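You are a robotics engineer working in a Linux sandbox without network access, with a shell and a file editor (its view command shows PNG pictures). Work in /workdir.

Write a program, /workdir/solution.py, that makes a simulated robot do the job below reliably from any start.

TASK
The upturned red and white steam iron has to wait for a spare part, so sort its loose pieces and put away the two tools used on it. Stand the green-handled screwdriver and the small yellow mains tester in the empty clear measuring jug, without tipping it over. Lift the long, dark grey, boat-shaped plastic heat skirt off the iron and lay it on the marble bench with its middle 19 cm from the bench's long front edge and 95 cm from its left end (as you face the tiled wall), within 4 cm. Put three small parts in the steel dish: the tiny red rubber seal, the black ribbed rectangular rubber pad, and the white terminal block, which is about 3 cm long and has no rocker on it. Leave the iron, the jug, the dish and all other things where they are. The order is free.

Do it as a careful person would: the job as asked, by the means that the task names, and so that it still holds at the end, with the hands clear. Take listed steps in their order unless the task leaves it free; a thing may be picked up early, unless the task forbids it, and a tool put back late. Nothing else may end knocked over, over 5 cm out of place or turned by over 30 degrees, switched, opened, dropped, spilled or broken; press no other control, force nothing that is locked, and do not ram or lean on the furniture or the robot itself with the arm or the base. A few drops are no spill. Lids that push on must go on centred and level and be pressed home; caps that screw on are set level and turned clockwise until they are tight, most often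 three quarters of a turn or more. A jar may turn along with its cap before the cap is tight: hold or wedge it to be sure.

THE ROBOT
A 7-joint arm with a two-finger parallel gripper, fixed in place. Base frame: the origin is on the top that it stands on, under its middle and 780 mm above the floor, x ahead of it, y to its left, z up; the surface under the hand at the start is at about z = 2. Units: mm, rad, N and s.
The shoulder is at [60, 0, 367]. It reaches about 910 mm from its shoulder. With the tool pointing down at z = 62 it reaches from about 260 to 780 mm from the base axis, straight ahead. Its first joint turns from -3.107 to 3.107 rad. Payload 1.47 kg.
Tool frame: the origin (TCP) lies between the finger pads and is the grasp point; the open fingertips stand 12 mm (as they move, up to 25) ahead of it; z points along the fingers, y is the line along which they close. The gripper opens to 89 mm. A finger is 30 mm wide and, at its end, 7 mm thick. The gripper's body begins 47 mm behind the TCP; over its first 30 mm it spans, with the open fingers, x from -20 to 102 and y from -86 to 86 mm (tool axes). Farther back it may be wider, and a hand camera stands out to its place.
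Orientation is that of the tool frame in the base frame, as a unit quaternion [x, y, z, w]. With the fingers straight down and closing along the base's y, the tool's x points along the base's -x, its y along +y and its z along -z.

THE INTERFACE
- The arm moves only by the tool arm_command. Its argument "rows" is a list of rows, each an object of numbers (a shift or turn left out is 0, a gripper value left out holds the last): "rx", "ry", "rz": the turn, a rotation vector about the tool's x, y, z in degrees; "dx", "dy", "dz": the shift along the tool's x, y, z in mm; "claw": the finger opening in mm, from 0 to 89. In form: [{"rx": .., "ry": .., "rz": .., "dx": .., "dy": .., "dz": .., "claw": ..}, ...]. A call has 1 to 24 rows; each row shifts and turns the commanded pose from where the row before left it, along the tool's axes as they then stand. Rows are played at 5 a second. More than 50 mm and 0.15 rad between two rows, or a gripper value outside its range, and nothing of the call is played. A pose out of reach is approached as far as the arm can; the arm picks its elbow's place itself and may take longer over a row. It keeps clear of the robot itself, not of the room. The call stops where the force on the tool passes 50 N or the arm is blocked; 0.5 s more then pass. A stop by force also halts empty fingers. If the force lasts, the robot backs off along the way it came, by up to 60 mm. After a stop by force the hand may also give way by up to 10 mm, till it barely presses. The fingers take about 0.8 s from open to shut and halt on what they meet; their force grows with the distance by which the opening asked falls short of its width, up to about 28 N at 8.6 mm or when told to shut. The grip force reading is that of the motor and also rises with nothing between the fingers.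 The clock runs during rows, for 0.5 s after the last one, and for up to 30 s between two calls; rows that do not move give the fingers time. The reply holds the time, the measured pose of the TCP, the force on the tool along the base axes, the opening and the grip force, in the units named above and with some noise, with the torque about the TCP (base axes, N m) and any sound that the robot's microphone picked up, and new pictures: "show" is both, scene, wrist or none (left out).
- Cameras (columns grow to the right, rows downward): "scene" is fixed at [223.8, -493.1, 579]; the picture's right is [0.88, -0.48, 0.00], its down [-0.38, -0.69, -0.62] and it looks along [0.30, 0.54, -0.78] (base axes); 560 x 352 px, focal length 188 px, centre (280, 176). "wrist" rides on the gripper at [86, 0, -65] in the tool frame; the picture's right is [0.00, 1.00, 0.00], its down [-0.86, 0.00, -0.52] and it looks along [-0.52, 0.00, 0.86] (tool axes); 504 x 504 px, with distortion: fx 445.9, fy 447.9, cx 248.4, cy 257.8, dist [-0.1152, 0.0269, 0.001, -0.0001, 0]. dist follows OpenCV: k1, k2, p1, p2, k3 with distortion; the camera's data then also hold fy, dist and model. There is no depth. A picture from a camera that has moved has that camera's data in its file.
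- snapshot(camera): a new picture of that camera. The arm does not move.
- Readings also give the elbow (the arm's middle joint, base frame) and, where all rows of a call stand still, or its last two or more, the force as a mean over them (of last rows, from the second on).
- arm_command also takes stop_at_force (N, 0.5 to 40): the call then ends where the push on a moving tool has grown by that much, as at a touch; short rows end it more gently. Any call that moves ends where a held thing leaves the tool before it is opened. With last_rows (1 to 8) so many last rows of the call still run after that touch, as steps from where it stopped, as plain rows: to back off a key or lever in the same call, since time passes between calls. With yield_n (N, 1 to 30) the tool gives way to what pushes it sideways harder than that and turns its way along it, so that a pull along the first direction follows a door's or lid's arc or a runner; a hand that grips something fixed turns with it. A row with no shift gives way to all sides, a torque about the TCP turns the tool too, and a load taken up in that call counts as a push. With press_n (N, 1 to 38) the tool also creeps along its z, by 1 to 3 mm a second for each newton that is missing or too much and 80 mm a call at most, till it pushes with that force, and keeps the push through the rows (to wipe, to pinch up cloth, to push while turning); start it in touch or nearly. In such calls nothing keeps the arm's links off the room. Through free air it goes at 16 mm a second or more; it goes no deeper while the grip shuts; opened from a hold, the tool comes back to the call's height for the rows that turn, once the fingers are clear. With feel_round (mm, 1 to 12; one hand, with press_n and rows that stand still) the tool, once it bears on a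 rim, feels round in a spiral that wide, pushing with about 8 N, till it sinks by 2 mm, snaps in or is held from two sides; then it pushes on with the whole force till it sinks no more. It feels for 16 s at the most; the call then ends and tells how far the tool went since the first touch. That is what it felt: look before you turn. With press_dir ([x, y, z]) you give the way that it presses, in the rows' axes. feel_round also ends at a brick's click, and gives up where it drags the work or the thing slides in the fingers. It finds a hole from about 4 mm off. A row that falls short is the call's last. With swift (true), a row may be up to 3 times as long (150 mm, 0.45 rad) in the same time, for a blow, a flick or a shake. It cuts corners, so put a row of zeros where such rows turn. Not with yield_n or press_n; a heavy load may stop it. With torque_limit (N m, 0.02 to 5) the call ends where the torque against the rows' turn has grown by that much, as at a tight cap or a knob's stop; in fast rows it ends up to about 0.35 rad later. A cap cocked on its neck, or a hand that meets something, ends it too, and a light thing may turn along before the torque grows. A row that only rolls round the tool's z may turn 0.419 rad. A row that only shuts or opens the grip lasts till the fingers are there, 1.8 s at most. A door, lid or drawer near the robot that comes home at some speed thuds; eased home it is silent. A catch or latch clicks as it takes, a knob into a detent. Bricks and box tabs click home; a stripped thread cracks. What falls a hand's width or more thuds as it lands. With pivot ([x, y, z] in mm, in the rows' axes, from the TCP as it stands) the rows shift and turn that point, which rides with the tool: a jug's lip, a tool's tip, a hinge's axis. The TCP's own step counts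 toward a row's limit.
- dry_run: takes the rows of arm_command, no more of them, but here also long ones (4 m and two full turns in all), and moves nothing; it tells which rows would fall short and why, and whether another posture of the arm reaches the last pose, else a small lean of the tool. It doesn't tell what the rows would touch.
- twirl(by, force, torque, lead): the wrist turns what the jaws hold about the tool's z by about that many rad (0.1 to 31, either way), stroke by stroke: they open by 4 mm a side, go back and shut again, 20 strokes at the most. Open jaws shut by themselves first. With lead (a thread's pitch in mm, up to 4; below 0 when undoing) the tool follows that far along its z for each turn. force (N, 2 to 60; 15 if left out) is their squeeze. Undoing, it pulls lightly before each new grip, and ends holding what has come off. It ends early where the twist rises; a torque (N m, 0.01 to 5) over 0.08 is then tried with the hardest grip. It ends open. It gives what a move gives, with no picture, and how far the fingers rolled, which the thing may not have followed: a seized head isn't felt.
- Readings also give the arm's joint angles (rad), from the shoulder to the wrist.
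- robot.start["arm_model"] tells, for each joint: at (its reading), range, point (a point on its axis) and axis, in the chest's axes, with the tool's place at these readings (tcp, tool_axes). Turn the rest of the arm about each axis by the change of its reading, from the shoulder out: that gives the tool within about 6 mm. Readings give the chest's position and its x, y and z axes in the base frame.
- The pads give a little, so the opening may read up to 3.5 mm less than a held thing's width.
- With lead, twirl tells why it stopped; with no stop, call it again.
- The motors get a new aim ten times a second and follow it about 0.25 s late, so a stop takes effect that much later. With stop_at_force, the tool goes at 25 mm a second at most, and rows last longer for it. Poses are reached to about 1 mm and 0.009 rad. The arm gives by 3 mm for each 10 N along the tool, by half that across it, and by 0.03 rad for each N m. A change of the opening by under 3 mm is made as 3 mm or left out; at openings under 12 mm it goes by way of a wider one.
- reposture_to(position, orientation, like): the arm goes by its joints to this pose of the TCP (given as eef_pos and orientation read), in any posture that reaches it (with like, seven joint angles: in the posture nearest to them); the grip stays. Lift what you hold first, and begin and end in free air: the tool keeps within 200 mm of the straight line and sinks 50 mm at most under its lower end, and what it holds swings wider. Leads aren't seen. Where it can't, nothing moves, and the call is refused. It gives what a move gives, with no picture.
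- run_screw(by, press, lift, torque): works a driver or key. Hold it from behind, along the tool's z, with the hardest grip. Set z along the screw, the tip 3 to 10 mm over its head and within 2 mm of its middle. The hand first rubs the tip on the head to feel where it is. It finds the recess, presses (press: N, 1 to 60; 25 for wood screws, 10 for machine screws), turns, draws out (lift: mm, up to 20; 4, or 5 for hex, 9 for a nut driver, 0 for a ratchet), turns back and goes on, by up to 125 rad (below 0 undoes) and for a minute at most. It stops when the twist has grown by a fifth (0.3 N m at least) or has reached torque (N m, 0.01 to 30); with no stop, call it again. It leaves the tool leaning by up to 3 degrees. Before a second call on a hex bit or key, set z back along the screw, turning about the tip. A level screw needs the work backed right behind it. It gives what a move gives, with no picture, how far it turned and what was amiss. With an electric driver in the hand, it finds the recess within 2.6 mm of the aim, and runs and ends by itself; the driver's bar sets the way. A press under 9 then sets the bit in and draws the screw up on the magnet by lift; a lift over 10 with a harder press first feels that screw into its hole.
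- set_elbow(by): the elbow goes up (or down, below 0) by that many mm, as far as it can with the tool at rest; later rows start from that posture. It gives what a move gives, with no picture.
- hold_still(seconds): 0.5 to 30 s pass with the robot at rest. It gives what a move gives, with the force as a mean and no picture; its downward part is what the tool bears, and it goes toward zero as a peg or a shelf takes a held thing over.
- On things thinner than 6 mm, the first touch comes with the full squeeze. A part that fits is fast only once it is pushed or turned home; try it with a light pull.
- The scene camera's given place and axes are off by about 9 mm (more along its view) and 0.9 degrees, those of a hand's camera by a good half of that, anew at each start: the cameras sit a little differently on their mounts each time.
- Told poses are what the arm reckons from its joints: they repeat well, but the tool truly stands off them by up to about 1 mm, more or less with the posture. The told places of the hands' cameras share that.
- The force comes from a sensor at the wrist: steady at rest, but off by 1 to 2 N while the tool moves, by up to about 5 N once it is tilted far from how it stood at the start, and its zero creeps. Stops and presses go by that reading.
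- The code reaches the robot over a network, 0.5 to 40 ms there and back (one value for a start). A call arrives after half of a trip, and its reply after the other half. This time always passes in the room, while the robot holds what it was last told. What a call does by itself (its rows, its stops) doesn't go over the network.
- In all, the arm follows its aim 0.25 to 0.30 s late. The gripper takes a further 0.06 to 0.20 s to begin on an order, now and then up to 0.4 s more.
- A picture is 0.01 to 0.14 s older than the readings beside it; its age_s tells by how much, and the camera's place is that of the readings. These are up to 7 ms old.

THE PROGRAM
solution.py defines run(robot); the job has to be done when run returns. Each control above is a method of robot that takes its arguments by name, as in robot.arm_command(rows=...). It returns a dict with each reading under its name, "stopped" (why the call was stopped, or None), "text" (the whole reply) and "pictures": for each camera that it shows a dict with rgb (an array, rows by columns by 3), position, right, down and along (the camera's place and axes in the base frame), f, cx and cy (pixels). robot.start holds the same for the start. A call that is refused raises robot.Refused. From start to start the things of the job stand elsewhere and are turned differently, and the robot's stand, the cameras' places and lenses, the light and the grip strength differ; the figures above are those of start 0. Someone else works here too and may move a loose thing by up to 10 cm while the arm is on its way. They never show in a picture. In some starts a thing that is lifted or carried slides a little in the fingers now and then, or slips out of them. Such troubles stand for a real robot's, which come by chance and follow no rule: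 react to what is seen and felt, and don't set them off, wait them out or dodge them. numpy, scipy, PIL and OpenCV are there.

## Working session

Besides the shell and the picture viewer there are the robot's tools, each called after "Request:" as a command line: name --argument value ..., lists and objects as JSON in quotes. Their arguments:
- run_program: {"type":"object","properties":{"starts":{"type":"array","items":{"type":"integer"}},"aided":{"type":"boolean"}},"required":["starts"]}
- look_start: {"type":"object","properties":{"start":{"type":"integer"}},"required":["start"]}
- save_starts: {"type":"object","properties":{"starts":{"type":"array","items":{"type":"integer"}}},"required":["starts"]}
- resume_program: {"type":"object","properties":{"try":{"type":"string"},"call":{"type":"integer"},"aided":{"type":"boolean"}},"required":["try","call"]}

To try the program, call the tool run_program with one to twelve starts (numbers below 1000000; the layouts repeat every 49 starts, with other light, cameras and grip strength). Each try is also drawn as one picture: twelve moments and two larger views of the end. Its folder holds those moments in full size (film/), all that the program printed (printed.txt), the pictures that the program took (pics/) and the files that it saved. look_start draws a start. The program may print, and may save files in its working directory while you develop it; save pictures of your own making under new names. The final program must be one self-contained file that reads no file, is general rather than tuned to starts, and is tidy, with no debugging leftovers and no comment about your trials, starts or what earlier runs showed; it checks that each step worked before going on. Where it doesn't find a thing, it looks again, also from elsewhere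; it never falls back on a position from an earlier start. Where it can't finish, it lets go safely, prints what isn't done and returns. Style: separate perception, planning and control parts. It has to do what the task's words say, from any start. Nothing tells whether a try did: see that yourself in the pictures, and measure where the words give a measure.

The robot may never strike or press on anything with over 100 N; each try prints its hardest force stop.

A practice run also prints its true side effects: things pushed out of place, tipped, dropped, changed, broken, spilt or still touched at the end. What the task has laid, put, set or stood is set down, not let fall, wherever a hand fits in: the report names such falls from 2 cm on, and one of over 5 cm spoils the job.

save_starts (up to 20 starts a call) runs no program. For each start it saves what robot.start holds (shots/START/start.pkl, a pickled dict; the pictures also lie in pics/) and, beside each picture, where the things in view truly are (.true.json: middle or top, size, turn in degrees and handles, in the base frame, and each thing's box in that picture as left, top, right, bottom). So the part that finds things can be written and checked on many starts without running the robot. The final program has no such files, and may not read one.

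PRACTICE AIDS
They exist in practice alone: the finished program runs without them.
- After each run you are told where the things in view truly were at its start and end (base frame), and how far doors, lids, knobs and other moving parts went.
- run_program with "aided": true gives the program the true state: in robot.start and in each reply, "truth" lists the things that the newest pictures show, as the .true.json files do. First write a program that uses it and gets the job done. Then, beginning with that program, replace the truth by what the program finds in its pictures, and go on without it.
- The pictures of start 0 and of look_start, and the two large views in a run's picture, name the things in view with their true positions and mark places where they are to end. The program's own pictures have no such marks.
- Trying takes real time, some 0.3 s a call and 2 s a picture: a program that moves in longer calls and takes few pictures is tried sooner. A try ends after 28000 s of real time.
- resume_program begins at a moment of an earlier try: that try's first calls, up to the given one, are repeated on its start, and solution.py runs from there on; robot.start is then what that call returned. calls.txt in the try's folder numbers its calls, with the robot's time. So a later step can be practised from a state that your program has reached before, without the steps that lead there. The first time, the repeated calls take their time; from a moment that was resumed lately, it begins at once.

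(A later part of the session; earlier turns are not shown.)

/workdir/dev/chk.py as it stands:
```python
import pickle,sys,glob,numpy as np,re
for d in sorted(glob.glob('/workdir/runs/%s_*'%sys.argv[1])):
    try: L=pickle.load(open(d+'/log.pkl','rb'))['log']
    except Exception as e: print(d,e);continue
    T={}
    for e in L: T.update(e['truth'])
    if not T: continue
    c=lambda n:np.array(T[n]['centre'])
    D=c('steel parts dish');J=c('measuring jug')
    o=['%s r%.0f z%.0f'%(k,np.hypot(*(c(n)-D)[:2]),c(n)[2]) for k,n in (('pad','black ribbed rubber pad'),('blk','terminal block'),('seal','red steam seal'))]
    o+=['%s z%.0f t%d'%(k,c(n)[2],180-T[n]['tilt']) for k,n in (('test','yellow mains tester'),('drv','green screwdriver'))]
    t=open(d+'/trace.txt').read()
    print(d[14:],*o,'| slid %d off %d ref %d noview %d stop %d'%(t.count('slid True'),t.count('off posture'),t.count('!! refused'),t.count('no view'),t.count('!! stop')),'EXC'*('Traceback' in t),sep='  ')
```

Request:
run_program --starts '[121,122,173,195,150,151,154,157,159,160]' --aided true

```text
start 121: the program ran to its end; ended at 334 s after 218 calls; force stops 0; side effects: none; picture: runs/024_start121/film.png
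truly, at the start (base frame, mm): green screwdriver middle [393.0, 70.0, 17.0], turned 90.0 degrees; measuring jug middle [843.0, -75.0, 75.0], turned 0.0 degrees; yellow mains tester middle [675.0, -71.0, 9.0], turned 0.0 degrees; iron heat skirt middle [534.0, 332.0, 161.0], turned 147.0 degrees; bench front strip top [650.0, -243.0, 0.0], turned 0.0 degrees; red steam seal middle [717.0, 50.0, 6.0], turned 50.0 degrees; steel parts dish middle [510.0, -20.0, 23.0], turned 0.0 degrees; black ribbed rubber pad middle [820.0, -301.0, 6.0], turned 96.0 degrees; terminal block middle [625.0, 50.0, 8.0], turned 60.0 degrees; skirt's neutral contact middle [599.0, 266.0, 153.0], slid to -0.0 (shut 0.0, open 2.0); bit case lid middle [400.0, 229.0, 39.0], turned to -0.0 degrees (shut 0.0, open 165.0); small screw middle [454.0, 194.0, 29.0], turned -150.0 degrees; size one star driver bit middle [351.0, 211.0, 33.0], turned 27.0 degrees; size two star driver bit middle [361.0, 216.0, 33.0], turned 27.0 degrees; size one cross driver bit middle [350.0, 223.0, 33.0], turned 27.0 degrees; size two cross driver bit middle [360.0, 228.0, 33.0], turned 27.0 degrees
truly, at the end (base frame, mm): green screwdriver middle [841.0, -81.0, 105.0], turned -123.0 degrees; measuring jug middle [843.0, -75.0, 75.0], turned 0.0 degrees; yellow mains tester middle [859.0, -61.0, 70.0], turned -59.0 degrees; iron heat skirt middle [550.0, -186.0, 13.0], turned 174.0 degrees; bench front strip top [650.0, -243.0, 0.0], turned 0.0 degrees; steel parts dish middle [510.0, -20.0, 23.0], turned 0.0 degrees; black ribbed rubber pad middle [526.0, -2.0, 22.0], turned 149.0 degrees; skirt's live contact middle [641.0, -176.0, 5.0], slid to -0.0 (shut 0.0, open 2.0); black rag middle [925.0, 126.0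, 19.0], its own corners [[760.0, 112.0, 5.0], [1075.0, 36.0, 5.0], [1074.0, 156.0, 5.0], [782.0, 229.0, 29.0]], 56% lying open; iron soleplate middle [635.0, 163.0, 35.0], turned -123.0 degrees
truly, parts that move: skirt's neutral contact slides from 0 (shut) to 2 (open) mm: -0 at the start, -0 to -0 on the way, -0 at the end; bit case lid turns from 0 (shut) to 165 (open) degrees: -0 at the start, -0 to -0 on the way, -0 at the end; skirt's live contact slides from 0 (shut) to 2 (open) mm: -0 at the start, -0 to -0 on the way, -0 at the end; round modem antenna turns from 85 (shut) to 95 (open) degrees: 85.1 at the start, 85.1 to 85.1 on the way, 85.1 at the end; large fibre router back antenna turns from 18 (shut) to 95 (open) degrees: 17.7 at the start, 17.7 to 17.7 on the way, 17.7 at the end; pliers handle turns from 0 (shut) to 32 (open) degrees: 0 at the start, 0 to 0 on the way, 0 at the end; steel terminal screw turns from 0 (shut) to 1080 (open) degrees: 0 at the start, 0 to 0 on the way, 0 at the end; fan motor shaft turns from 0 (shut) to 360 (open) degrees: -0 at the start, -0 to -0 on the way, -0 at the end
334 All is put away. cpu 69

start 122: the program ran to its end; ended at 338 s after 223 calls; force stops 0; side effects: none; picture: runs/024_start122/film.png
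truly, at the start (base frame, mm): green screwdriver middle [443.0, 70.0, 17.0], turned 90.0 degrees; measuring jug middle [893.0, -75.0, 75.0], turned 0.0 degrees; yellow mains tester middle [725.0, -71.0, 9.0], turned 0.0 degrees; iron heat skirt middle [584.0, 332.0, 161.0], turned 147.0 degrees; bench front strip top [700.0, -243.0, 0.0], turned 0.0 degrees; red steam seal middle [764.0, -9.0, 6.0], turned 66.0 degrees; steel parts dish middle [560.0, -20.0, 23.0], turned 0.0 degrees; black ribbed rubber pad middle [831.0, -264.0, 6.0], turned 93.0 degrees; terminal block middle [679.0, -35.0, 8.0], turned 158.0 degrees
truly, at the end (base frame, mm): green screwdriver middle [885.0, -63.0, 105.0], turned -12.0 degrees; measuring jug middle [893.0, -75.0, 75.0], turned 0.0 degrees; yellow mains tester middle [906.0, -89.0, 69.0], turned -120.0 degrees; iron heat skirt middle [598.0, -184.0, 13.0], turned 174.0 degrees; bench front strip top [700.0, -243.0, 0.0], turned 0.0 degrees; steel parts dish middle [560.0, -20.0, 23.0], turned 0.0 degrees; black ribbed rubber pad middle [574.0, -1.0, 22.0], turned 149.0 degrees; skirt's live contact middle [690.0, -174.0, 5.0], slid to -0.0 (shut 0.0, open 2.0); skirt's neutral contact middle [685.0, -214.0, 5.0], slid to -0.0 (shut 0.0, open 2.0); black rag middle [975.0, 126.0, 19.0], its own corners [[810.0, 112.0, 5.0], [1125.0, 36.0, 5.0], [1124.0, 156.0, 5.0], [832.0, 229.0, 29.0]], 56% lying open; iron soleplate middle [685.0, 163.0, 35.0], turned -123.0 degrees; small screw middle [877.0, 226.0, 29.0], turned -50.0 degrees
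truly, parts that move: skirt's neutral contact slides from 0 (shut) to 2 (open) mm: -0 at the start, -0 to -0 on the way, -0 at the end; skirt's live contact slides from 0 (shut) to 2 (open) mm: -0 at the start, -0 to -0 on the way, -0 at the end; round modem antenna turns from 85 (shut) to 95 (open) degrees: 85.1 at the start, 85.1 to 85.1 on the way, 85.1 at the end; large fibre router back antenna turns from 18 (shut) to 95 (open) degrees: 17.7 at the start, 17.7 to 17.7 on the way, 17.7 at the end; bit case lid turns from 0 (shut) to 165 (open) degrees: -0 at the start, -0 to -0 on the way, -0 at the end; pliers handle turns from 0 (shut) to 32 (open) degrees: 0 at the start, 0 to 0 on the way, 0 at the end; steel terminal screw turns from 0 (shut) to 1080 (open) degrees: 0 at the start, 0 to 0 on the way, 0 at the end; large fibre router front antenna turns from 4 (shut) to 95 (open) degrees: 4.4 at the start, 4.4 to 4.4 on the way, 4.4 at the end
338 All is put away. cpu 66

start 173: the program ran to its end; ended at 345 s after 228 calls; force stops 0; side effects: none; picture: runs/024_start173/film.png
truly, at the start (base frame, mm): green screwdriver middle [393.0, 70.0, 17.0], turned 90.0 degrees; measuring jug middle [843.0, -75.0, 75.0], turned 0.0 degrees; yellow mains tester middle [675.0, -71.0, 9.0], turned 0.0 degrees; iron heat skirt middle [534.0, 332.0, 161.0], turned 147.0 degrees; bench front strip top [650.0, -243.0, 0.0], turned 0.0 degrees; steel parts dish middle [510.0, -20.0, 23.0], turned 0.0 degrees; black ribbed rubber pad middle [829.0, -251.0, 6.0], turned 6.0 degrees; terminal block middle [665.0, 61.0, 8.0], turned -70.0 degrees; skirt's neutral contact middle [599.0, 266.0, 153.0], slid to -0.0 (shut 0.0, open 2.0); skirt's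 live contact middle [620.0, 300.0, 153.0], slid to -0.0 (shut 0.0, open 2.0); steam iron housing middle [566.0, 351.0, 87.0], turned 156.0 degrees; large fibre router back antenna middle [370.0, 424.0, 90.0], turned to 17.7 degrees (shut 18.0, open 95.0); bit case lid middle [400.0, 229.0, 39.0], turned to -0.0 degrees (shut 0.0, open 165.0); black cord clamp middle [467.0, 250.0, 29.0], turned 41.0 degrees; braided iron cord middle [544.0, 347.0, 45.0]; small screw middle [454.0, 194.0, 29.0], turned -150.0 degrees
truly, at the end (base frame, mm): green screwdriver middle [842.0, -70.0, 105.0], turned -57.0 degrees; measuring jug middle [843.0, -75.0, 75.0], turned 0.0 degrees; yellow mains tester middle [857.0, -88.0, 69.0], turned -121.0 degrees; iron heat skirt middle [552.0, -183.0, 13.0], turned 174.0 degrees; bench front strip top [650.0, -243.0, 0.0], turned 0.0 degrees; steel parts dish middle [510.0, -20.0, 23.0], turned 0.0 degrees; black ribbed rubber pad middle [534.0, -21.0, 22.0], turned 90.0 degrees; terminal block middle [489.0, 1.0, 22.0], turned -180.0 degrees; skirt's live contact middle [643.0, -173.0, 5.0], slid to -0.0 (shut 0.0, open 2.0); black rag middle [925.0, 126.0, 19.0], its own corners [[760.0, 112.0, 5.0], [1075.0, 36.0, 5.0], [1074.0, 156.0, 5.0], [782.0, 229.0, 29.0]], 56% lying open; iron soleplate middle [635.0, 163.0, 35.0], turned -123.0 degrees; small screw middle [827.0, 226.0, 29.0], turned -50.0 degrees
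truly, parts that move: skirt's neutral contact slides from 0 (shut) to 2 (open) mm: -0 at the start, -0 to -0 on the way, -0 at the end; skirt's live contact slides from 0 (shut) to 2 (open) mm: -0 at the start, -0 to -0 on the way, -0 at the end; large fibre router back antenna turns from 18 (shut) to 95 (open) degrees: 17.7 at the start, 17.7 to 17.7 on the way, 17.7 at the end; bit case lid turns from 0 (shut) to 165 (open) degrees: -0 at the start, -0 to -0 on the way, -0 at the end; round modem antenna turns from 85 (shut) to 95 (open) degrees: 85.1 at the start, 85.1 to 85.1 on the way, 85.1 at the end; pliers handle turns from 0 (shut) to 32 (open) degrees: 0 at the start, 0 to 0 on the way, 0 at the end; steel terminal screw turns from 0 (shut) to 1080 (open) degrees: 0 at the start, 0 to 0 on the way, 0 at the end; brass terminal screw turns from 0 (shut) to 1080 (open) degrees: 360 at the start, 360 to 360 on the way, 360 at the end
345 All is put away. cpu 70

start 195: the program ran to its end; ended at 346 s after 232 calls; force stops 0; side effects: none; picture: runs/024_start195/film.png
truly, at the start (base frame, mm): green screwdriver middle [443.0, 70.0, 17.0], turned 90.0 degrees; measuring jug middle [893.0, -75.0, 75.0], turned 0.0 degrees; yellow mains tester middle [725.0, -71.0, 9.0], turned 0.0 degrees; iron heat skirt middle [584.0, 332.0, 161.0], turned 147.0 degrees; bench front strip top [700.0, -243.0, 0.0], turned 0.0 degrees; red steam seal middle [592.0, 81.0, 6.0], turned 73.0 degrees; steel parts dish middle [489.0, -55.0, 23.0], turned 178.0 degrees; black ribbed rubber pad middle [792.0, -225.0, 6.0], turned -111.0 degrees; terminal block middle [755.0, 67.0, 8.0], turned -165.0 degrees
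truly, at the end (base frame, mm): green screwdriver middle [885.0, -63.0, 105.0], turned -12.0 degrees; measuring jug middle [893.0, -75.0, 75.0], turned 0.0 degrees; yellow mains tester middle [908.0, -89.0, 70.0], turned -120.0 degrees; iron heat skirt middle [599.0, -187.0, 13.0], turned 180.0 degrees; bench front strip top [700.0, -243.0, 0.0], turned 0.0 degrees; steel parts dish middle [489.0, -55.0, 23.0], turned 178.0 degrees; black ribbed rubber pad middle [509.0, -54.0, 22.0], turned -90.0 degrees; terminal block middle [461.0, -44.0, 22.0], turned -180.0 degrees; skirt's live contact middle [689.0, -167.0, 5.0], slid to -0.0 (shut 0.0, open 2.0); black rag middle [975.0, 126.0, 19.0], its own corners [[810.0, 112.0, 5.0], [1125.0, 36.0, 5.0], [1124.0, 156.0, 5.0], [832.0, 229.0, 29.0]], 56% lying open; iron soleplate middle [685.0, 163.0, 35.0], turned -123.0 degrees; small screw middle [877.0, 226.0, 29.0], turned -50.0 degrees
truly, parts that move: skirt's neutral contact slides from 0 (shut) to 2 (open) mm: -0 at the start, -0 to -0 on the way, -0 at the end; skirt's live contact slides from 0 (shut) to 2 (open) mm: -0 at the start, -0 to -0 on the way, -0 at the end; round modem antenna turns from 85 (shut) to 95 (open) degrees: 85.1 at the start, 85.1 to 85.1 on the way, 85.1 at the end; large fibre router back antenna turns from 18 (shut) to 95 (open) degrees: 17.7 at the start, 17.7 to 17.7 on the way, 17.7 at the end; bit case lid turns from 0 (shut) to 165 (open) degrees: -0 at the start, -0 to -0 on the way, -0 at the end; steel terminal screw turns from 0 (shut) to 1080 (open) degrees: 0 at the start, 0 to 0 on the way, 0 at the end; pliers handle turns from 0 (shut) to 32 (open) degrees: 0 at the start, 0 to 0 on the way, 0 at the end; large fibre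 router front antenna turns from 4 (shut) to 95 (open) degrees: 4.4 at the start, 4.4 to 4.4 on the way, 4.4 at the end
346 All is put away. cpu 69

start 150: the program ran to its end; ended at 437 s after 273 calls; force stops 0; side effects: none; picture: runs/024_start150/film.png
truly, at the start (base frame, mm): green screwdriver middle [443.0, 70.0, 17.0], turned 90.0 degrees; measuring jug middle [893.0, -75.0, 75.0], turned 0.0 degrees; yellow mains tester middle [725.0, -71.0, 9.0], turned 0.0 degrees; iron heat skirt middle [584.0, 332.0, 161.0], turned 147.0 degrees; bench front strip top [700.0, -243.0, 0.0], turned 0.0 degrees; red steam seal middle [741.0, 73.0, 6.0], turned -169.0 degrees; steel parts dish middle [435.0, -39.0, 23.0], turned -85.0 degrees; black ribbed rubber pad middle [700.0, -236.0, 6.0], turned 92.0 degrees; terminal block middle [691.0, 65.0, 8.0], turned 44.0 degrees; large fibre router back antenna middle [420.0, 424.0, 90.0], turned to 17.7 degrees (shut 18.0, open 95.0); skirt's neutral contact middle [649.0, 266.0, 153.0], slid to -0.0 (shut 0.0, open 2.0); bit case lid middle [450.0, 229.0, 39.0], turned to -0.0 degrees (shut 0.0, open 165.0); large fibre router middle [254.0, 335.0, 51.0], turned 50.0 degrees; screwdriver bit case middle [442.0, 226.0, 30.0], turned 27.0 degrees; skirt's live contact middle [670.0, 300.0, 153.0], slid to -0.0 (shut 0.0, open 2.0); skirt screw middle [409.0, 352.0, 30.0], turned -105.0 degrees
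truly, at the end (base frame, mm): green screwdriver middle [892.0, -71.0, 105.0], turned -56.0 degrees; measuring jug middle [893.0, -75.0, 75.0], turned 0.0 degrees; yellow mains tester middle [908.0, -90.0, 70.0], turned -165.0 degrees; iron heat skirt middle [600.0, -184.0, 13.0], turned 172.0 degrees; bench front strip top [700.0, -243.0, 0.0], turned 0.0 degrees; steel parts dish middle [435.0, -39.0, 23.0], turned -85.0 degrees; black ribbed rubber pad middle [457.0, -37.0, 22.0], turned 90.0 degrees; terminal block middle [419.0, -52.0, 22.0], turned 89.0 degrees; skirt's live contact middle [691.0, -176.0, 5.0], slid to -0.0 (shut 0.0, open 2.0); black rag middle [975.0, 126.0, 19.0], its own corners [[810.0, 112.0, 5.0], [1125.0, 36.0, 5.0], [1124.0, 156.0, 5.0], [832.0, 229.0, 29.0]], 56% lying open; iron soleplate middle [685.0, 163.0, 35.0], turned -123.0 degrees
truly, parts that move: large fibre router back antenna turns from 18 (shut) to 95 (open) degrees: 17.7 at the start, 17.7 to 17.7 on the way, 17.7 at the end; skirt's neutral contact slides from 0 (shut) to 2 (open) mm: -0 at the start, -0 to -0 on the way, -0 at the end; bit case lid turns from 0 (shut) to 165 (open) degrees: -0 at the start, -0 to -0 on the way, -0 at the end; skirt's live contact slides from 0 (shut) to 2 (open) mm: -0 at the start, -0 to -0 on the way, -0 at the end; round modem antenna turns from 85 (shut) to 95 (open) degrees: 85.1 at the start, 85.1 to 85.1 on the way, 85.1 at the end; large fibre router front antenna turns from 4 (shut) to 95 (open) degrees: 4.4 at the start, 4.4 to 4.4 on the way, 4.4 at the end; pliers handle turns from 0 (shut) to 32 (open) degrees: 0 at the start, 0 to 0 on the way, 0 at the end; brass terminal screw turns from 0 (shut) to 1080 (open)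 degrees: 360 at the start, 360 to 360 on the way, 360 at the end
182 the yellow mains tester slipped from the fingers | 268 the fingers met something over the green screwdriver | 303 the green screwdriver slipped from the fingers | 437 All is put away. cpu 99

start 151: the program ran to its end; ended at 416 s after 271 calls; force stops 0; side effects: none; picture: runs/024_start151/film.png
truly, at the start (base frame, mm): green screwdriver middle [443.0, 70.0, 17.0], turned 90.0 degrees; measuring jug middle [893.0, -75.0, 75.0], turned 0.0 degrees; yellow mains tester middle [725.0, -71.0, 9.0], turned 0.0 degrees; iron heat skirt middle [584.0, 332.0, 161.0], turned 147.0 degrees; bench front strip top [700.0, -243.0, 0.0], turned 0.0 degrees; red steam seal middle [773.0, 58.0, 6.0], turned 83.0 degrees; steel parts dish middle [435.0, -53.0, 23.0], turned -92.0 degrees; black ribbed rubber pad middle [524.0, -245.0, 6.0], turned 155.0 degrees; terminal block middle [704.0, 77.0, 8.0], turned 94.0 degrees; bit case lid middle [450.0, 229.0, 39.0], turned to -0.0 degrees (shut 0.0, open 165.0); large fibre router front antenna middle [179.0, 264.0, 58.0], turned to 4.4 degrees (shut 4.0, open 95.0); large fibre router middle [254.0, 335.0, 51.0], turned 50.0 degrees; screwdriver bit case middle [442.0, 226.0, 30.0], turned 27.0 degrees; skirt's neutral contact middle [649.0, 266.0, 153.0], slid to -0.0 (shut 0.0, open 2.0); large fibre router back antenna middle [420.0, 424.0, 90.0], turned to 17.7 degrees (shut 18.0, open 95.0); skirt screw middle [409.0, 352.0, 30.0], turned -105.0 degrees
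truly, at the end (base frame, mm): green screwdriver middle [890.0, -81.0, 105.0], turned -124.0 degrees; measuring jug middle [892.0, -75.0, 75.0], turned -1.0 degrees; yellow mains tester middle [905.0, -62.0, 69.0], turned -79.0 degrees; iron heat skirt middle [599.0, -188.0, 13.0], turned 173.0 degrees; bench front strip top [700.0, -243.0, 0.0], turned 0.0 degrees; steel parts dish middle [435.0, -53.0, 23.0], turned -92.0 degrees; black ribbed rubber pad middle [457.0, -52.0, 22.0], turned 90.0 degrees; terminal block middle [411.0, -33.0, 22.0], turned 180.0 degrees; skirt's live contact middle [690.0, -178.0, 5.0], slid to -0.0 (shut 0.0, open 2.0); black rag middle [975.0, 126.0, 19.0], its own corners [[810.0, 112.0, 5.0], [1125.0, 36.0, 5.0], [1124.0, 156.0, 5.0], [832.0, 229.0, 29.0]], 56% lying open; iron soleplate middle [685.0, 163.0, 35.0], turned -123.0 degrees
truly, parts that move: bit case lid turns from 0 (shut) to 165 (open) degrees: -0 at the start, -0 to -0 on the way, -0 at the end; large fibre router front antenna turns from 4 (shut) to 95 (open) degrees: 4.4 at the start, 4.4 to 4.4 on the way, 4.4 at the end; skirt's neutral contact slides from 0 (shut) to 2 (open) mm: -0 at the start, -0 to -0 on the way, -0 at the end; large fibre router back antenna turns from 18 (shut) to 95 (open) degrees: 17.7 at the start, 17.7 to 17.7 on the way, 17.7 at the end; skirt's live contact slides from 0 (shut) to 2 (open) mm: -0 at the start, -0 to -0 on the way, -0 at the end; round modem antenna turns from 85 (shut) to 95 (open) degrees: 85.1 at the start, 85.1 to 85.1 on the way, 85.1 at the end; pliers handle turns from 0 (shut) to 32 (open) degrees: 0 at the start, 0 to 0 on the way, 0 at the end; brass terminal screw turns from 0 (shut) to 1080 (open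) degrees: 360 at the start, 360 to 360 on the way, 360 at the end
69 the fingers met something over the black rubber pad | 221 there is no clear way to go | 416 All is put away. cpu 79

start 154: the program ran to its end; ended at 361 s after 237 calls; force stops 0; side effects: none; picture: runs/024_start154/film.png
truly, at the start (base frame, mm): green screwdriver middle [443.0, 70.0, 17.0], turned 90.0 degrees; measuring jug middle [893.0, -75.0, 75.0], turned 0.0 degrees; yellow mains tester middle [725.0, -71.0, 9.0], turned 0.0 degrees; iron heat skirt middle [584.0, 332.0, 161.0], turned 147.0 degrees; bench front strip top [700.0, -243.0, 0.0], turned 0.0 degrees; red steam seal middle [780.0, -75.0, 6.0], turned -134.0 degrees; steel parts dish middle [560.0, -20.0, 23.0], turned 0.0 degrees; black ribbed rubber pad middle [668.0, -284.0, 6.0], turned -81.0 degrees; terminal block middle [756.0, 70.0, 8.0], turned 40.0 degrees
truly, at the end (base frame, mm): green screwdriver middle [886.0, -63.0, 105.0], turned -11.0 degrees; measuring jug middle [893.0, -75.0, 75.0], turned 0.0 degrees; yellow mains tester middle [907.0, -90.0, 70.0], turned -120.0 degrees; iron heat skirt middle [599.0, -186.0, 13.0], turned 174.0 degrees; bench front strip top [700.0, -243.0, 0.0], turned 0.0 degrees; steel parts dish middle [560.0, -20.0, 23.0], turned 0.0 degrees; black ribbed rubber pad middle [585.0, -19.0, 22.0], turned -90.0 degrees; terminal block middle [538.0, -1.0, 22.0], turned 180.0 degrees; skirt's live contact middle [690.0, -175.0, 5.0], slid to -0.0 (shut 0.0, open 2.0); black rag middle [975.0, 126.0, 19.0], its own corners [[810.0, 112.0, 5.0], [1125.0, 36.0, 5.0], [1124.0, 156.0, 5.0], [832.0, 229.0, 29.0]], 56% lying open; iron soleplate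 middle [685.0, 163.0, 35.0], turned -123.0 degrees; steel terminal screw middle [743.0, 217.0, 43.0], turned to 0.0 degrees (shut 0.0, open 1080.0); small screw middle [877.0, 226.0, 29.0], turned -50.0 degrees
truly, parts that move: skirt's neutral contact slides from 0 (shut) to 2 (open) mm: -0 at the start, -0 to -0 on the way, -0 at the end; skirt's live contact slides from 0 (shut) to 2 (open) mm: -0 at the start, -0 to -0 on the way, -0 at the end; round modem antenna turns from 85 (shut) to 95 (open) degrees: 85.1 at the start, 85.1 to 85.1 on the way, 85.1 at the end; large fibre router back antenna turns from 18 (shut) to 95 (open) degrees: 17.7 at the start, 17.7 to 17.7 on the way, 17.7 at the end; bit case lid turns from 0 (shut) to 165 (open) degrees: -0 at the start, -0 to -0 on the way, -0 at the end; steel terminal screw turns from 0 (shut) to 1080 (open) degrees: 0 at the start, 0 to 0 on the way, 0 at the end; pliers handle turns from 0 (shut) to 32 (open) degrees: 0 at the start, 0 to 0 on the way, 0 at the end; large fibre router front antenna turns from 4 (shut) to 95 (open) degrees: 4.4 at the start, 4.4 to 4.4 on the way, 4.4 at the end
177 the yellow mains tester slipped from the fingers | 361 All is put away. cpu 77

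start 157: the program ran to its end; ended at 511 s after 325 calls; force stops 0; side effects: iron skirt was dropped, not set down; iron heat skirt was let fall 9 cm into its place; picture: runs/024_start157/film.png
truly, at the start (base frame, mm): green screwdriver middle [393.0, 70.0, 17.0], turned 90.0 degrees; measuring jug middle [843.0, -75.0, 75.0], turned 0.0 degrees; yellow mains tester middle [675.0, -71.0, 9.0], turned 0.0 degrees; iron heat skirt middle [534.0, 332.0, 161.0], turned 147.0 degrees; bench front strip top [650.0, -243.0, 0.0], turned 0.0 degrees; red steam seal middle [660.0, 43.0, 6.0], turned -56.0 degrees; steel parts dish middle [510.0, -20.0, 23.0], turned 0.0 degrees; black ribbed rubber pad middle [659.0, -296.0, 6.0], turned 132.0 degrees; terminal block middle [703.0, 57.0, 8.0], turned 160.0 degrees
truly, at the end (base frame, mm): green screwdriver middle [819.0, -85.0, 106.0], turned -12.0 degrees; measuring jug middle [843.0, -75.0, 75.0], turned 0.0 degrees; yellow mains tester middle [856.0, -56.0, 70.0], turned -60.0 degrees; iron heat skirt middle [613.0, 179.0, 56.0], turned 161.0 degrees; bench front strip top [650.0, -243.0, 0.0], turned 0.0 degrees; steel parts dish middle [510.0, -20.0, 23.0], turned 0.0 degrees; black ribbed rubber pad middle [532.0, -20.0, 22.0], turned 90.0 degrees; terminal block middle [487.0, 1.0, 22.0], turned -179.0 degrees; skirt's neutral contact middle [692.0, 130.0, 50.0], slid to -0.0 (shut 0.0, open 2.0); skirt's live contact middle [705.0, 168.0, 51.0], slid to -0.0 (shut 0.0, open 2.0); black rag middle [925.0, 126.0, 19.0], its own corners [[760.0, 112.0, 5.0], [1075.0, 36.0, 5.0], [1074.0, 156.0, 5.0], [782.0, 229.0, 29.0]], 56% lying open; iron soleplate middle [634.0, 161.0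, 35.0], turned -122.0 degrees
truly, parts that move: skirt's neutral contact slides from 0 (shut) to 2 (open) mm: -0 at the start, -0 to -0 on the way, -0 at the end; skirt's live contact slides from 0 (shut) to 2 (open) mm: -0 at the start, -0 to -0 on the way, -0 at the end; large fibre router back antenna turns from 18 (shut) to 95 (open) degrees: 17.7 at the start, 17.7 to 17.7 on the way, 17.7 at the end; round modem antenna turns from 85 (shut) to 95 (open) degrees: 85.1 at the start, 85.1 to 85.1 on the way, 85.1 at the end; bit case lid turns from 0 (shut) to 165 (open) degrees: -0 at the start, -0 to -0 on the way, -0 at the end; pliers handle turns from 0 (shut) to 32 (open) degrees: 0 at the start, 0 to 0 on the way, 0 at the end; steel terminal screw turns from 0 (shut) to 1080 (open) degrees: 0 at the start, 0 to 0 on the way, -0 at the end; brass terminal screw turns from 0 (shut) to 1080 (open) degrees: 360 at the start, 360 to 360 on the way, 360 at the end
231 the fingers met something over the green screwdriver | 331 the heat skirt slipped from the fingers | 356 the fingers met something over the heat skirt | 363 there is no clear way to take the heat skirt | 374 there is no clear way to take the heat skirt | 400 there is no clear way to take the heat skirt | ...14 | 494 there is no clear way to take the heat skirt | 511 Not done: the heat skirt is not seen in its place. cpu 140

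start 159: the program ran to its end; ended at 484 s after 316 calls; force stops 0; side effects: none; picture: runs/024_start159/film.png
truly, at the start (base frame, mm): green screwdriver middle [443.0, 70.0, 17.0], turned 90.0 degrees; measuring jug middle [893.0, -75.0, 75.0], turned 0.0 degrees; yellow mains tester middle [725.0, -71.0, 9.0], turned 0.0 degrees; iron heat skirt middle [584.0, 332.0, 161.0], turned 147.0 degrees; bench front strip top [700.0, -243.0, 0.0], turned 0.0 degrees; red steam seal middle [705.0, 83.0, 6.0], turned -111.0 degrees; steel parts dish middle [560.0, -20.0, 23.0], turned 0.0 degrees; black ribbed rubber pad middle [568.0, -180.0, 6.0], turned 129.0 degrees; terminal block middle [595.0, 85.0, 8.0], turned -169.0 degrees; bit case lid middle [450.0, 229.0, 39.0], turned to -0.0 degrees (shut 0.0, open 165.0); screwdriver bit case middle [442.0, 226.0, 30.0], turned 27.0 degrees; small screw middle [504.0, 194.0, 29.0], turned -150.0 degrees; skirt's neutral contact middle [649.0, 266.0, 153.0], slid to -0.0 (shut 0.0, open 2.0); large fibre router front antenna middle [179.0, 264.0, 58.0], turned to 4.4 degrees (shut 4.0, open 95.0); black cord clamp middle [517.0, 250.0, 29.0], turned 41.0 degrees; large fibre router middle [254.0, 335.0, 51.0], turned 50.0 degrees
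truly, at the end (base frame, mm): green screwdriver middle [856.0, -77.0, 108.0], turned -65.0 degrees; measuring jug middle [893.0, -75.0, 75.0], turned 0.0 degrees; yellow mains tester middle [911.0, -91.0, 71.0], turned -121.0 degrees; iron heat skirt middle [601.0, -183.0, 13.0], turned 173.0 degrees; bench front strip top [700.0, -243.0, 0.0], turned 0.0 degrees; steel parts dish middle [560.0, -20.0, 23.0], turned 0.0 degrees; black ribbed rubber pad middle [582.0, -18.0, 22.0], turned 90.0 degrees; terminal block middle [535.0, 1.0, 22.0], turned -180.0 degrees; skirt's live contact middle [692.0, -174.0, 5.0], slid to -0.0 (shut 0.0, open 2.0); black rag middle [975.0, 126.0, 19.0], its own corners [[810.0, 112.0, 5.0], [1125.0, 36.0, 5.0], [1124.0, 156.0, 5.0], [832.0, 229.0, 29.0]], 56% lying open; iron soleplate middle [685.0, 163.0, 35.0], turned -123.0 degrees
truly, parts that move: bit case lid turns from 0 (shut) to 165 (open) degrees: -0 at the start, -0 to -0 on the way, -0 at the end; skirt's neutral contact slides from 0 (shut) to 2 (open) mm: -0 at the start, -0 to -0 on the way, -0 at the end; large fibre router front antenna turns from 4 (shut) to 95 (open) degrees: 4.4 at the start, 4.4 to 4.4 on the way, 4.4 at the end; skirt's live contact slides from 0 (shut) to 2 (open) mm: -0 at the start, -0 to -0 on the way, -0 at the end; round modem antenna turns from 85 (shut) to 95 (open) degrees: 85.1 at the start, 85.1 to 85.1 on the way, 85.1 at the end; large fibre router back antenna turns from 18 (shut) to 95 (open) degrees: 17.7 at the start, 17.7 to 17.7 on the way, 17.7 at the end; pliers handle turns from 0 (shut) to 32 (open) degrees: 0 at the start, 0 to 0 on the way, 0 at the end; steel terminal screw turns from 0 (shut) to 1080 (open) degrees: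 0 at the start, 0 to 0 on the way, 0 at the end
198 the fingers met something over the white terminal block | 484 All is put away. cpu 93

start 160: the program ran to its end; ended at 365 s after 241 calls; force stops 0; side effects: none; picture: runs/024_start160/film.png
truly, at the start (base frame, mm): green screwdriver middle [443.0, 70.0, 17.0], turned 90.0 degrees; measuring jug middle [893.0, -75.0, 75.0], turned 0.0 degrees; yellow mains tester middle [725.0, -71.0, 9.0], turned 0.0 degrees; iron heat skirt middle [584.0, 332.0, 161.0], turned 147.0 degrees; bench front strip top [700.0, -243.0, 0.0], turned 0.0 degrees; red steam seal middle [778.0, -97.0, 6.0], turned -144.0 degrees; steel parts dish middle [560.0, -20.0, 23.0], turned 0.0 degrees; black ribbed rubber pad middle [710.0, -209.0, 6.0], turned -14.0 degrees; terminal block middle [726.0, 70.0, 8.0], turned 180.0 degrees; large fibre router front antenna middle [179.0, 264.0, 58.0], turned to 4.4 degrees (shut 4.0, open 95.0); bit case lid middle [450.0, 229.0, 39.0], turned to -0.0 degrees (shut 0.0, open 165.0); large fibre router middle [254.0, 335.0, 51.0], turned 50.0 degrees
truly, at the end (base frame, mm): green screwdriver middle [864.0, -71.0, 105.0], turned -128.0 degrees; measuring jug middle [893.0, -75.0, 75.0], turned 0.0 degrees; yellow mains tester middle [906.0, -87.0, 69.0], turned -121.0 degrees; iron heat skirt middle [598.0, -184.0, 13.0], turned 173.0 degrees; bench front strip top [700.0, -243.0, 0.0], turned 0.0 degrees; steel parts dish middle [560.0, -20.0, 23.0], turned 0.0 degrees; black ribbed rubber pad middle [582.0, -19.0, 22.0], turned 90.0 degrees; terminal block middle [536.0, 1.0, 22.0], turned 180.0 degrees; skirt's live contact middle [690.0, -175.0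, 5.0], slid to -0.0 (shut 0.0, open 2.0); black rag middle [975.0, 126.0, 19.0], its own corners [[810.0, 112.0, 5.0], [1125.0, 36.0, 5.0], [1124.0, 156.0, 5.0], [832.0, 229.0, 29.0]], 56% lying open; iron soleplate middle [685.0, 163.0, 35.0], turned -123.0 degrees
truly, parts that move: large fibre router front antenna turns from 4 (shut) to 95 (open) degrees: 4.4 at the start, 4.4 to 4.4 on the way, 4.4 at the end; bit case lid turns from 0 (shut) to 165 (open) degrees: -0 at the start, -0 to -0 on the way, -0 at the end; skirt's neutral contact slides from 0 (shut) to 2 (open) mm: -0 at the start, -0 to -0 on the way, -0 at the end; skirt's live contact slides from 0 (shut) to 2 (open) mm: -0 at the start, -0 to -0 on the way, -0 at the end; large fibre router back antenna turns from 18 (shut) to 95 (open) degrees: 17.7 at the start, 17.7 to 17.7 on the way, 17.7 at the end; round modem antenna turns from 85 (shut) to 95 (open) degrees: 85.1 at the start, 85.1 to 85.1 on the way, 85.1 at the end; pliers handle turns from 0 (shut) to 32 (open) degrees: 0 at the start, 0 to 0 on the way, 0 at the end; steel terminal screw turns from 0 (shut) to 1080 (open) degrees: 0 at the start, 0 to 0 on the way, 0 at the end
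60 the fingers did not close on the black rubber pad, but to 0 mm | 365 All is put away. cpu 69
```

```bash
cd /workdir/dev; python chk.py 024; awk '$1>=300 && $1<=400' ../runs/024_start157/trace.txt | cut -c1-170; awk '$2>=305 && $2<=340' ../runs/024_start157/calls.txt | tr '\n' ';'; grep -h -A4 "sight heat" ../runs/024_start1{21,59}/trace.txt | cut -c1-150 | head -24
```

```text
024_start121  pad r24 z22  blk r30 z22  seal r29 z20  test z70 t14  drv z105 t31  | slid 0 off 0 ref 0 noview 0 stop 0  
024_start122  pad r24 z22  blk r32 z22  seal r31 z20  test z69 t17  drv z105 t31  | slid 0 off 0 ref 0 noview 0 stop 0  
024_start150  pad r22 z22  blk r21 z22  seal r38 z20  test z70 t14  drv z105 t31  | slid 0 off 0 ref 1 noview 0 stop 2  
024_start151  pad r22 z22  blk r31 z22  seal r31 z20  test z69 t18  drv z105 t31  | slid 0 off 0 ref 0 noview 0 stop 0  
024_start154  pad r25 z22  blk r29 z22  seal r30 z20  test z70 t16  drv z105 t31  | slid 0 off 0 ref 0 noview 0 stop 1  
024_start157  pad r22 z22  blk r31 z22  seal r30 z20  test z70 t14  drv z106 t31  | slid 0 off 0 ref 0 noview 0 stop 1  
024_start159  pad r22 z22  blk r33 z22  seal r28 z20  test z71 t12  drv z108 t30  | slid 5 off 0 ref 0 noview 0 stop 0  
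024_start160  pad r22 z22  blk r32 z22  seal r29 z20  test z69 t17  drv z105 t32  | slid 0 off 0 ref 0 noview 0 stop 0  
024_start173  pad r24 z22  blk r30 z22  seal r38 z20  test z69 t16  drv z105 t31  | slid 0 off 0 ref 1 noview 0 stop 0  
024_start195  pad r20 z22  blk r30 z22  seal r38 z20  test z70 t15  drv z105 t31  | slid 0 off 0 ref 0 noview 0 stop 0  
  304 corner (-401 -369 0) goal (549 -178 0) 
  315 sight heat skirt #40 x2: (535 332 147) 147° m0.16 ERR (1 0) 
  315   skirt error 532 
  315   grasps 3 (0, 4.0, 0.3) 
  322   follow #41: (534 332 147) 147° m0.16 ERR (0 -0) 
  327   down p(576 374 176) z(-2 1 -100) x(89 -45 -2) c1.4 q(35 37 -0 76 1 67 62) short 0.9 
  329   holds w 4.5 
  331   !! stop the held thing left the tool; the commanded pose is now the measured one (635 131 172) f [-0.3, 0.0, -0.5]
  331 >> the heat skirt slipped from the fingers
  340 sight heat skirt #43 x2: (615 181 43) 161° m0.21 ERR (1 1) [5s]
  340   skirt error 368 
  340   grasps 0 (0, 4.0, 0.3) 
  340   grasps 0 (0, 0.5, 0.7) 
  340   grasps 0 (5, 0.5, 0.7) 
  340   grasps 0 (12, 0.5, 1.5) 
  340   grasps 2 (30, 0.5, inf) 
  351   follow #44: (614 181 43) 160° m0.21 ERR (-0 1) 
  354   down p(667 225 76) z(-13 0 -99) x(94 -32 -13) c7.3 q(19 56 -0 60 3 72 36) short 40.7 
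  356 >> the fingers met something over the heat skirt
  363 sight heat skirt #46 x2: (615 180 43) 160° m0.24 ERR (2 1) [5s]
  363   skirt error 367 
  363   grasps 0 (0, 4.0, 0.3) 
  363   grasps 0 (0, 0.5, 0.7) 
  363   grasps 0 (5, 0.5, 0.7) 
  363   grasps 0 (12, 0.5, 1.5) 
  363   grasps 0 (30, 0.5, inf) 
  363 >> there is no clear way to take the heat skirt
  374 sight heat skirt #48 x2: (614 180 43) 160° m0.24 ERR (1 1) [5s]
  374   skirt error 366 
  374   grasps 0 (0, 4.0, 0.3) 
  374   grasps 0 (0, 0.5, 0.7) 
  374   grasps 0 (5, 0.5, 0.7) 
  374   grasps 0 (12, 0.5, 1.5) 
  374   grasps 0 (30, 0.5, inf) 
  374 >> there is no clear way to take the heat skirt
  383 sight steel dish #49 x1: (509 -18 2) 0° m-0.04 ERR (-1 2) 
  383   in dish #49 black: (23 0 14) m0.45 
  383   in dish #49 white: False 
  383   in dish #49 red: (-28 -11 14) m0.40 
  386   in dish #50 white: (-22 22 14) m-0.25 
  393 sight measuring jug #52 x2: (842 -73 2) 0° m0.47 ERR (-1 2) 
  393   in jug #52 yellow: tilt 14 {'centre': [856.0, -56.0, 70.0], 'tilt': 166} 
  393   in jug #52 green: tilt 30 {'centre': [819.0, -85.0, 106.0], 'tilt': 149} 
  400 sight heat skirt #54 x2: (614 180 43) 160° m0.24 ERR (1 1) [6s]
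  400   skirt error 367 
  400   grasps 0 (0, 4.0, 0.3) 
  400   grasps 0 (0, 0.5, 0.7) 
  400   grasps 0 (5, 0.5, 0.7) 
  400   grasps 0 (12, 0.5, 1.5) 
  400   grasps 0 (30, 0.5, inf) 
  400 >> there is no clear way to take the heat skirt
199 305.8 s reposture_to;200 307.2 s reposture_to;201 308.9 s reposture_to;202 311.2 s reposture_to;203 313.4 s reposture_to;204 313.5 s snapshot;205 315.1 s reposture_to;206 315.1 s snapshot;207 319.3 s reposture_to;208 320.6 s reposture_to;209 322.2 s arm_command;210 322.2 s snapshot;211 323.2 s arm_command;212 325.6 s arm_command;213 326.9 s arm_command;214 328.3 s arm_command;215 329.4 s arm_command;216 331.2 s reposture_to;217 333.8 s reposture_to;218 336.1 s reposture_to;219 337.9 s arm_command;220 337.9 s snapshot;221 339.3 s reposture_to;  290 sight heat skirt #38 x2: (537 330 146) 147° m0.16 ERR (3 -2) 
  290   skirt error 531 
  290   grasps 3 (0, 4.0, 0.3) 
  297   follow #39: (535 330 146) 147° m0.16 ERR (1 -2) 
  303   down p(577 372 174) z(-2 1 -100) x(89 -45 -2) c1.4 q(35 37 -0 76 1 67 62) short 1.2 
--
  325 sight heat skirt #41 x2: (551 -187 -1) 173° m0.08 ERR (1 -1) 
  325   skirt error 7 
  329 sight steel dish #42 x1: (511 -22 2) 0° m-0.28 ERR (1 -2) 
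  329   in dish #42 black: (15 18 14) m0.16 
  329   in dish #42 red: (-29 -1 14) m0.47 
--
  442 sight heat skirt #50 x2: (586 332 148) 147° m0.15 ERR (2 -0) 
  442   skirt error 531 
  442   grasps 3 (0, 4.0, 0.3) 
  448   follow #51: (584 332 148) 147° m0.15 ERR (-0 0) 
  452   down p(625 374 177) z(-0 1 -100) x(89 -45 -1) c1.4 q(33 47 -0 59 1 73 60) short 0.3 
--
  475 sight heat skirt #53 x2: (602 -182 1) 173° m0.08 ERR (1 1) 
  475   skirt error 4 
  479 sight steel dish #54 x1: (560 -20 2) 0° m0.15 ERR (-0 0) 
  479   in dish #54 red: (-21 -17 26) m0.45 
  479   in dish #54 white: (-24 22 14) m0.21 
```

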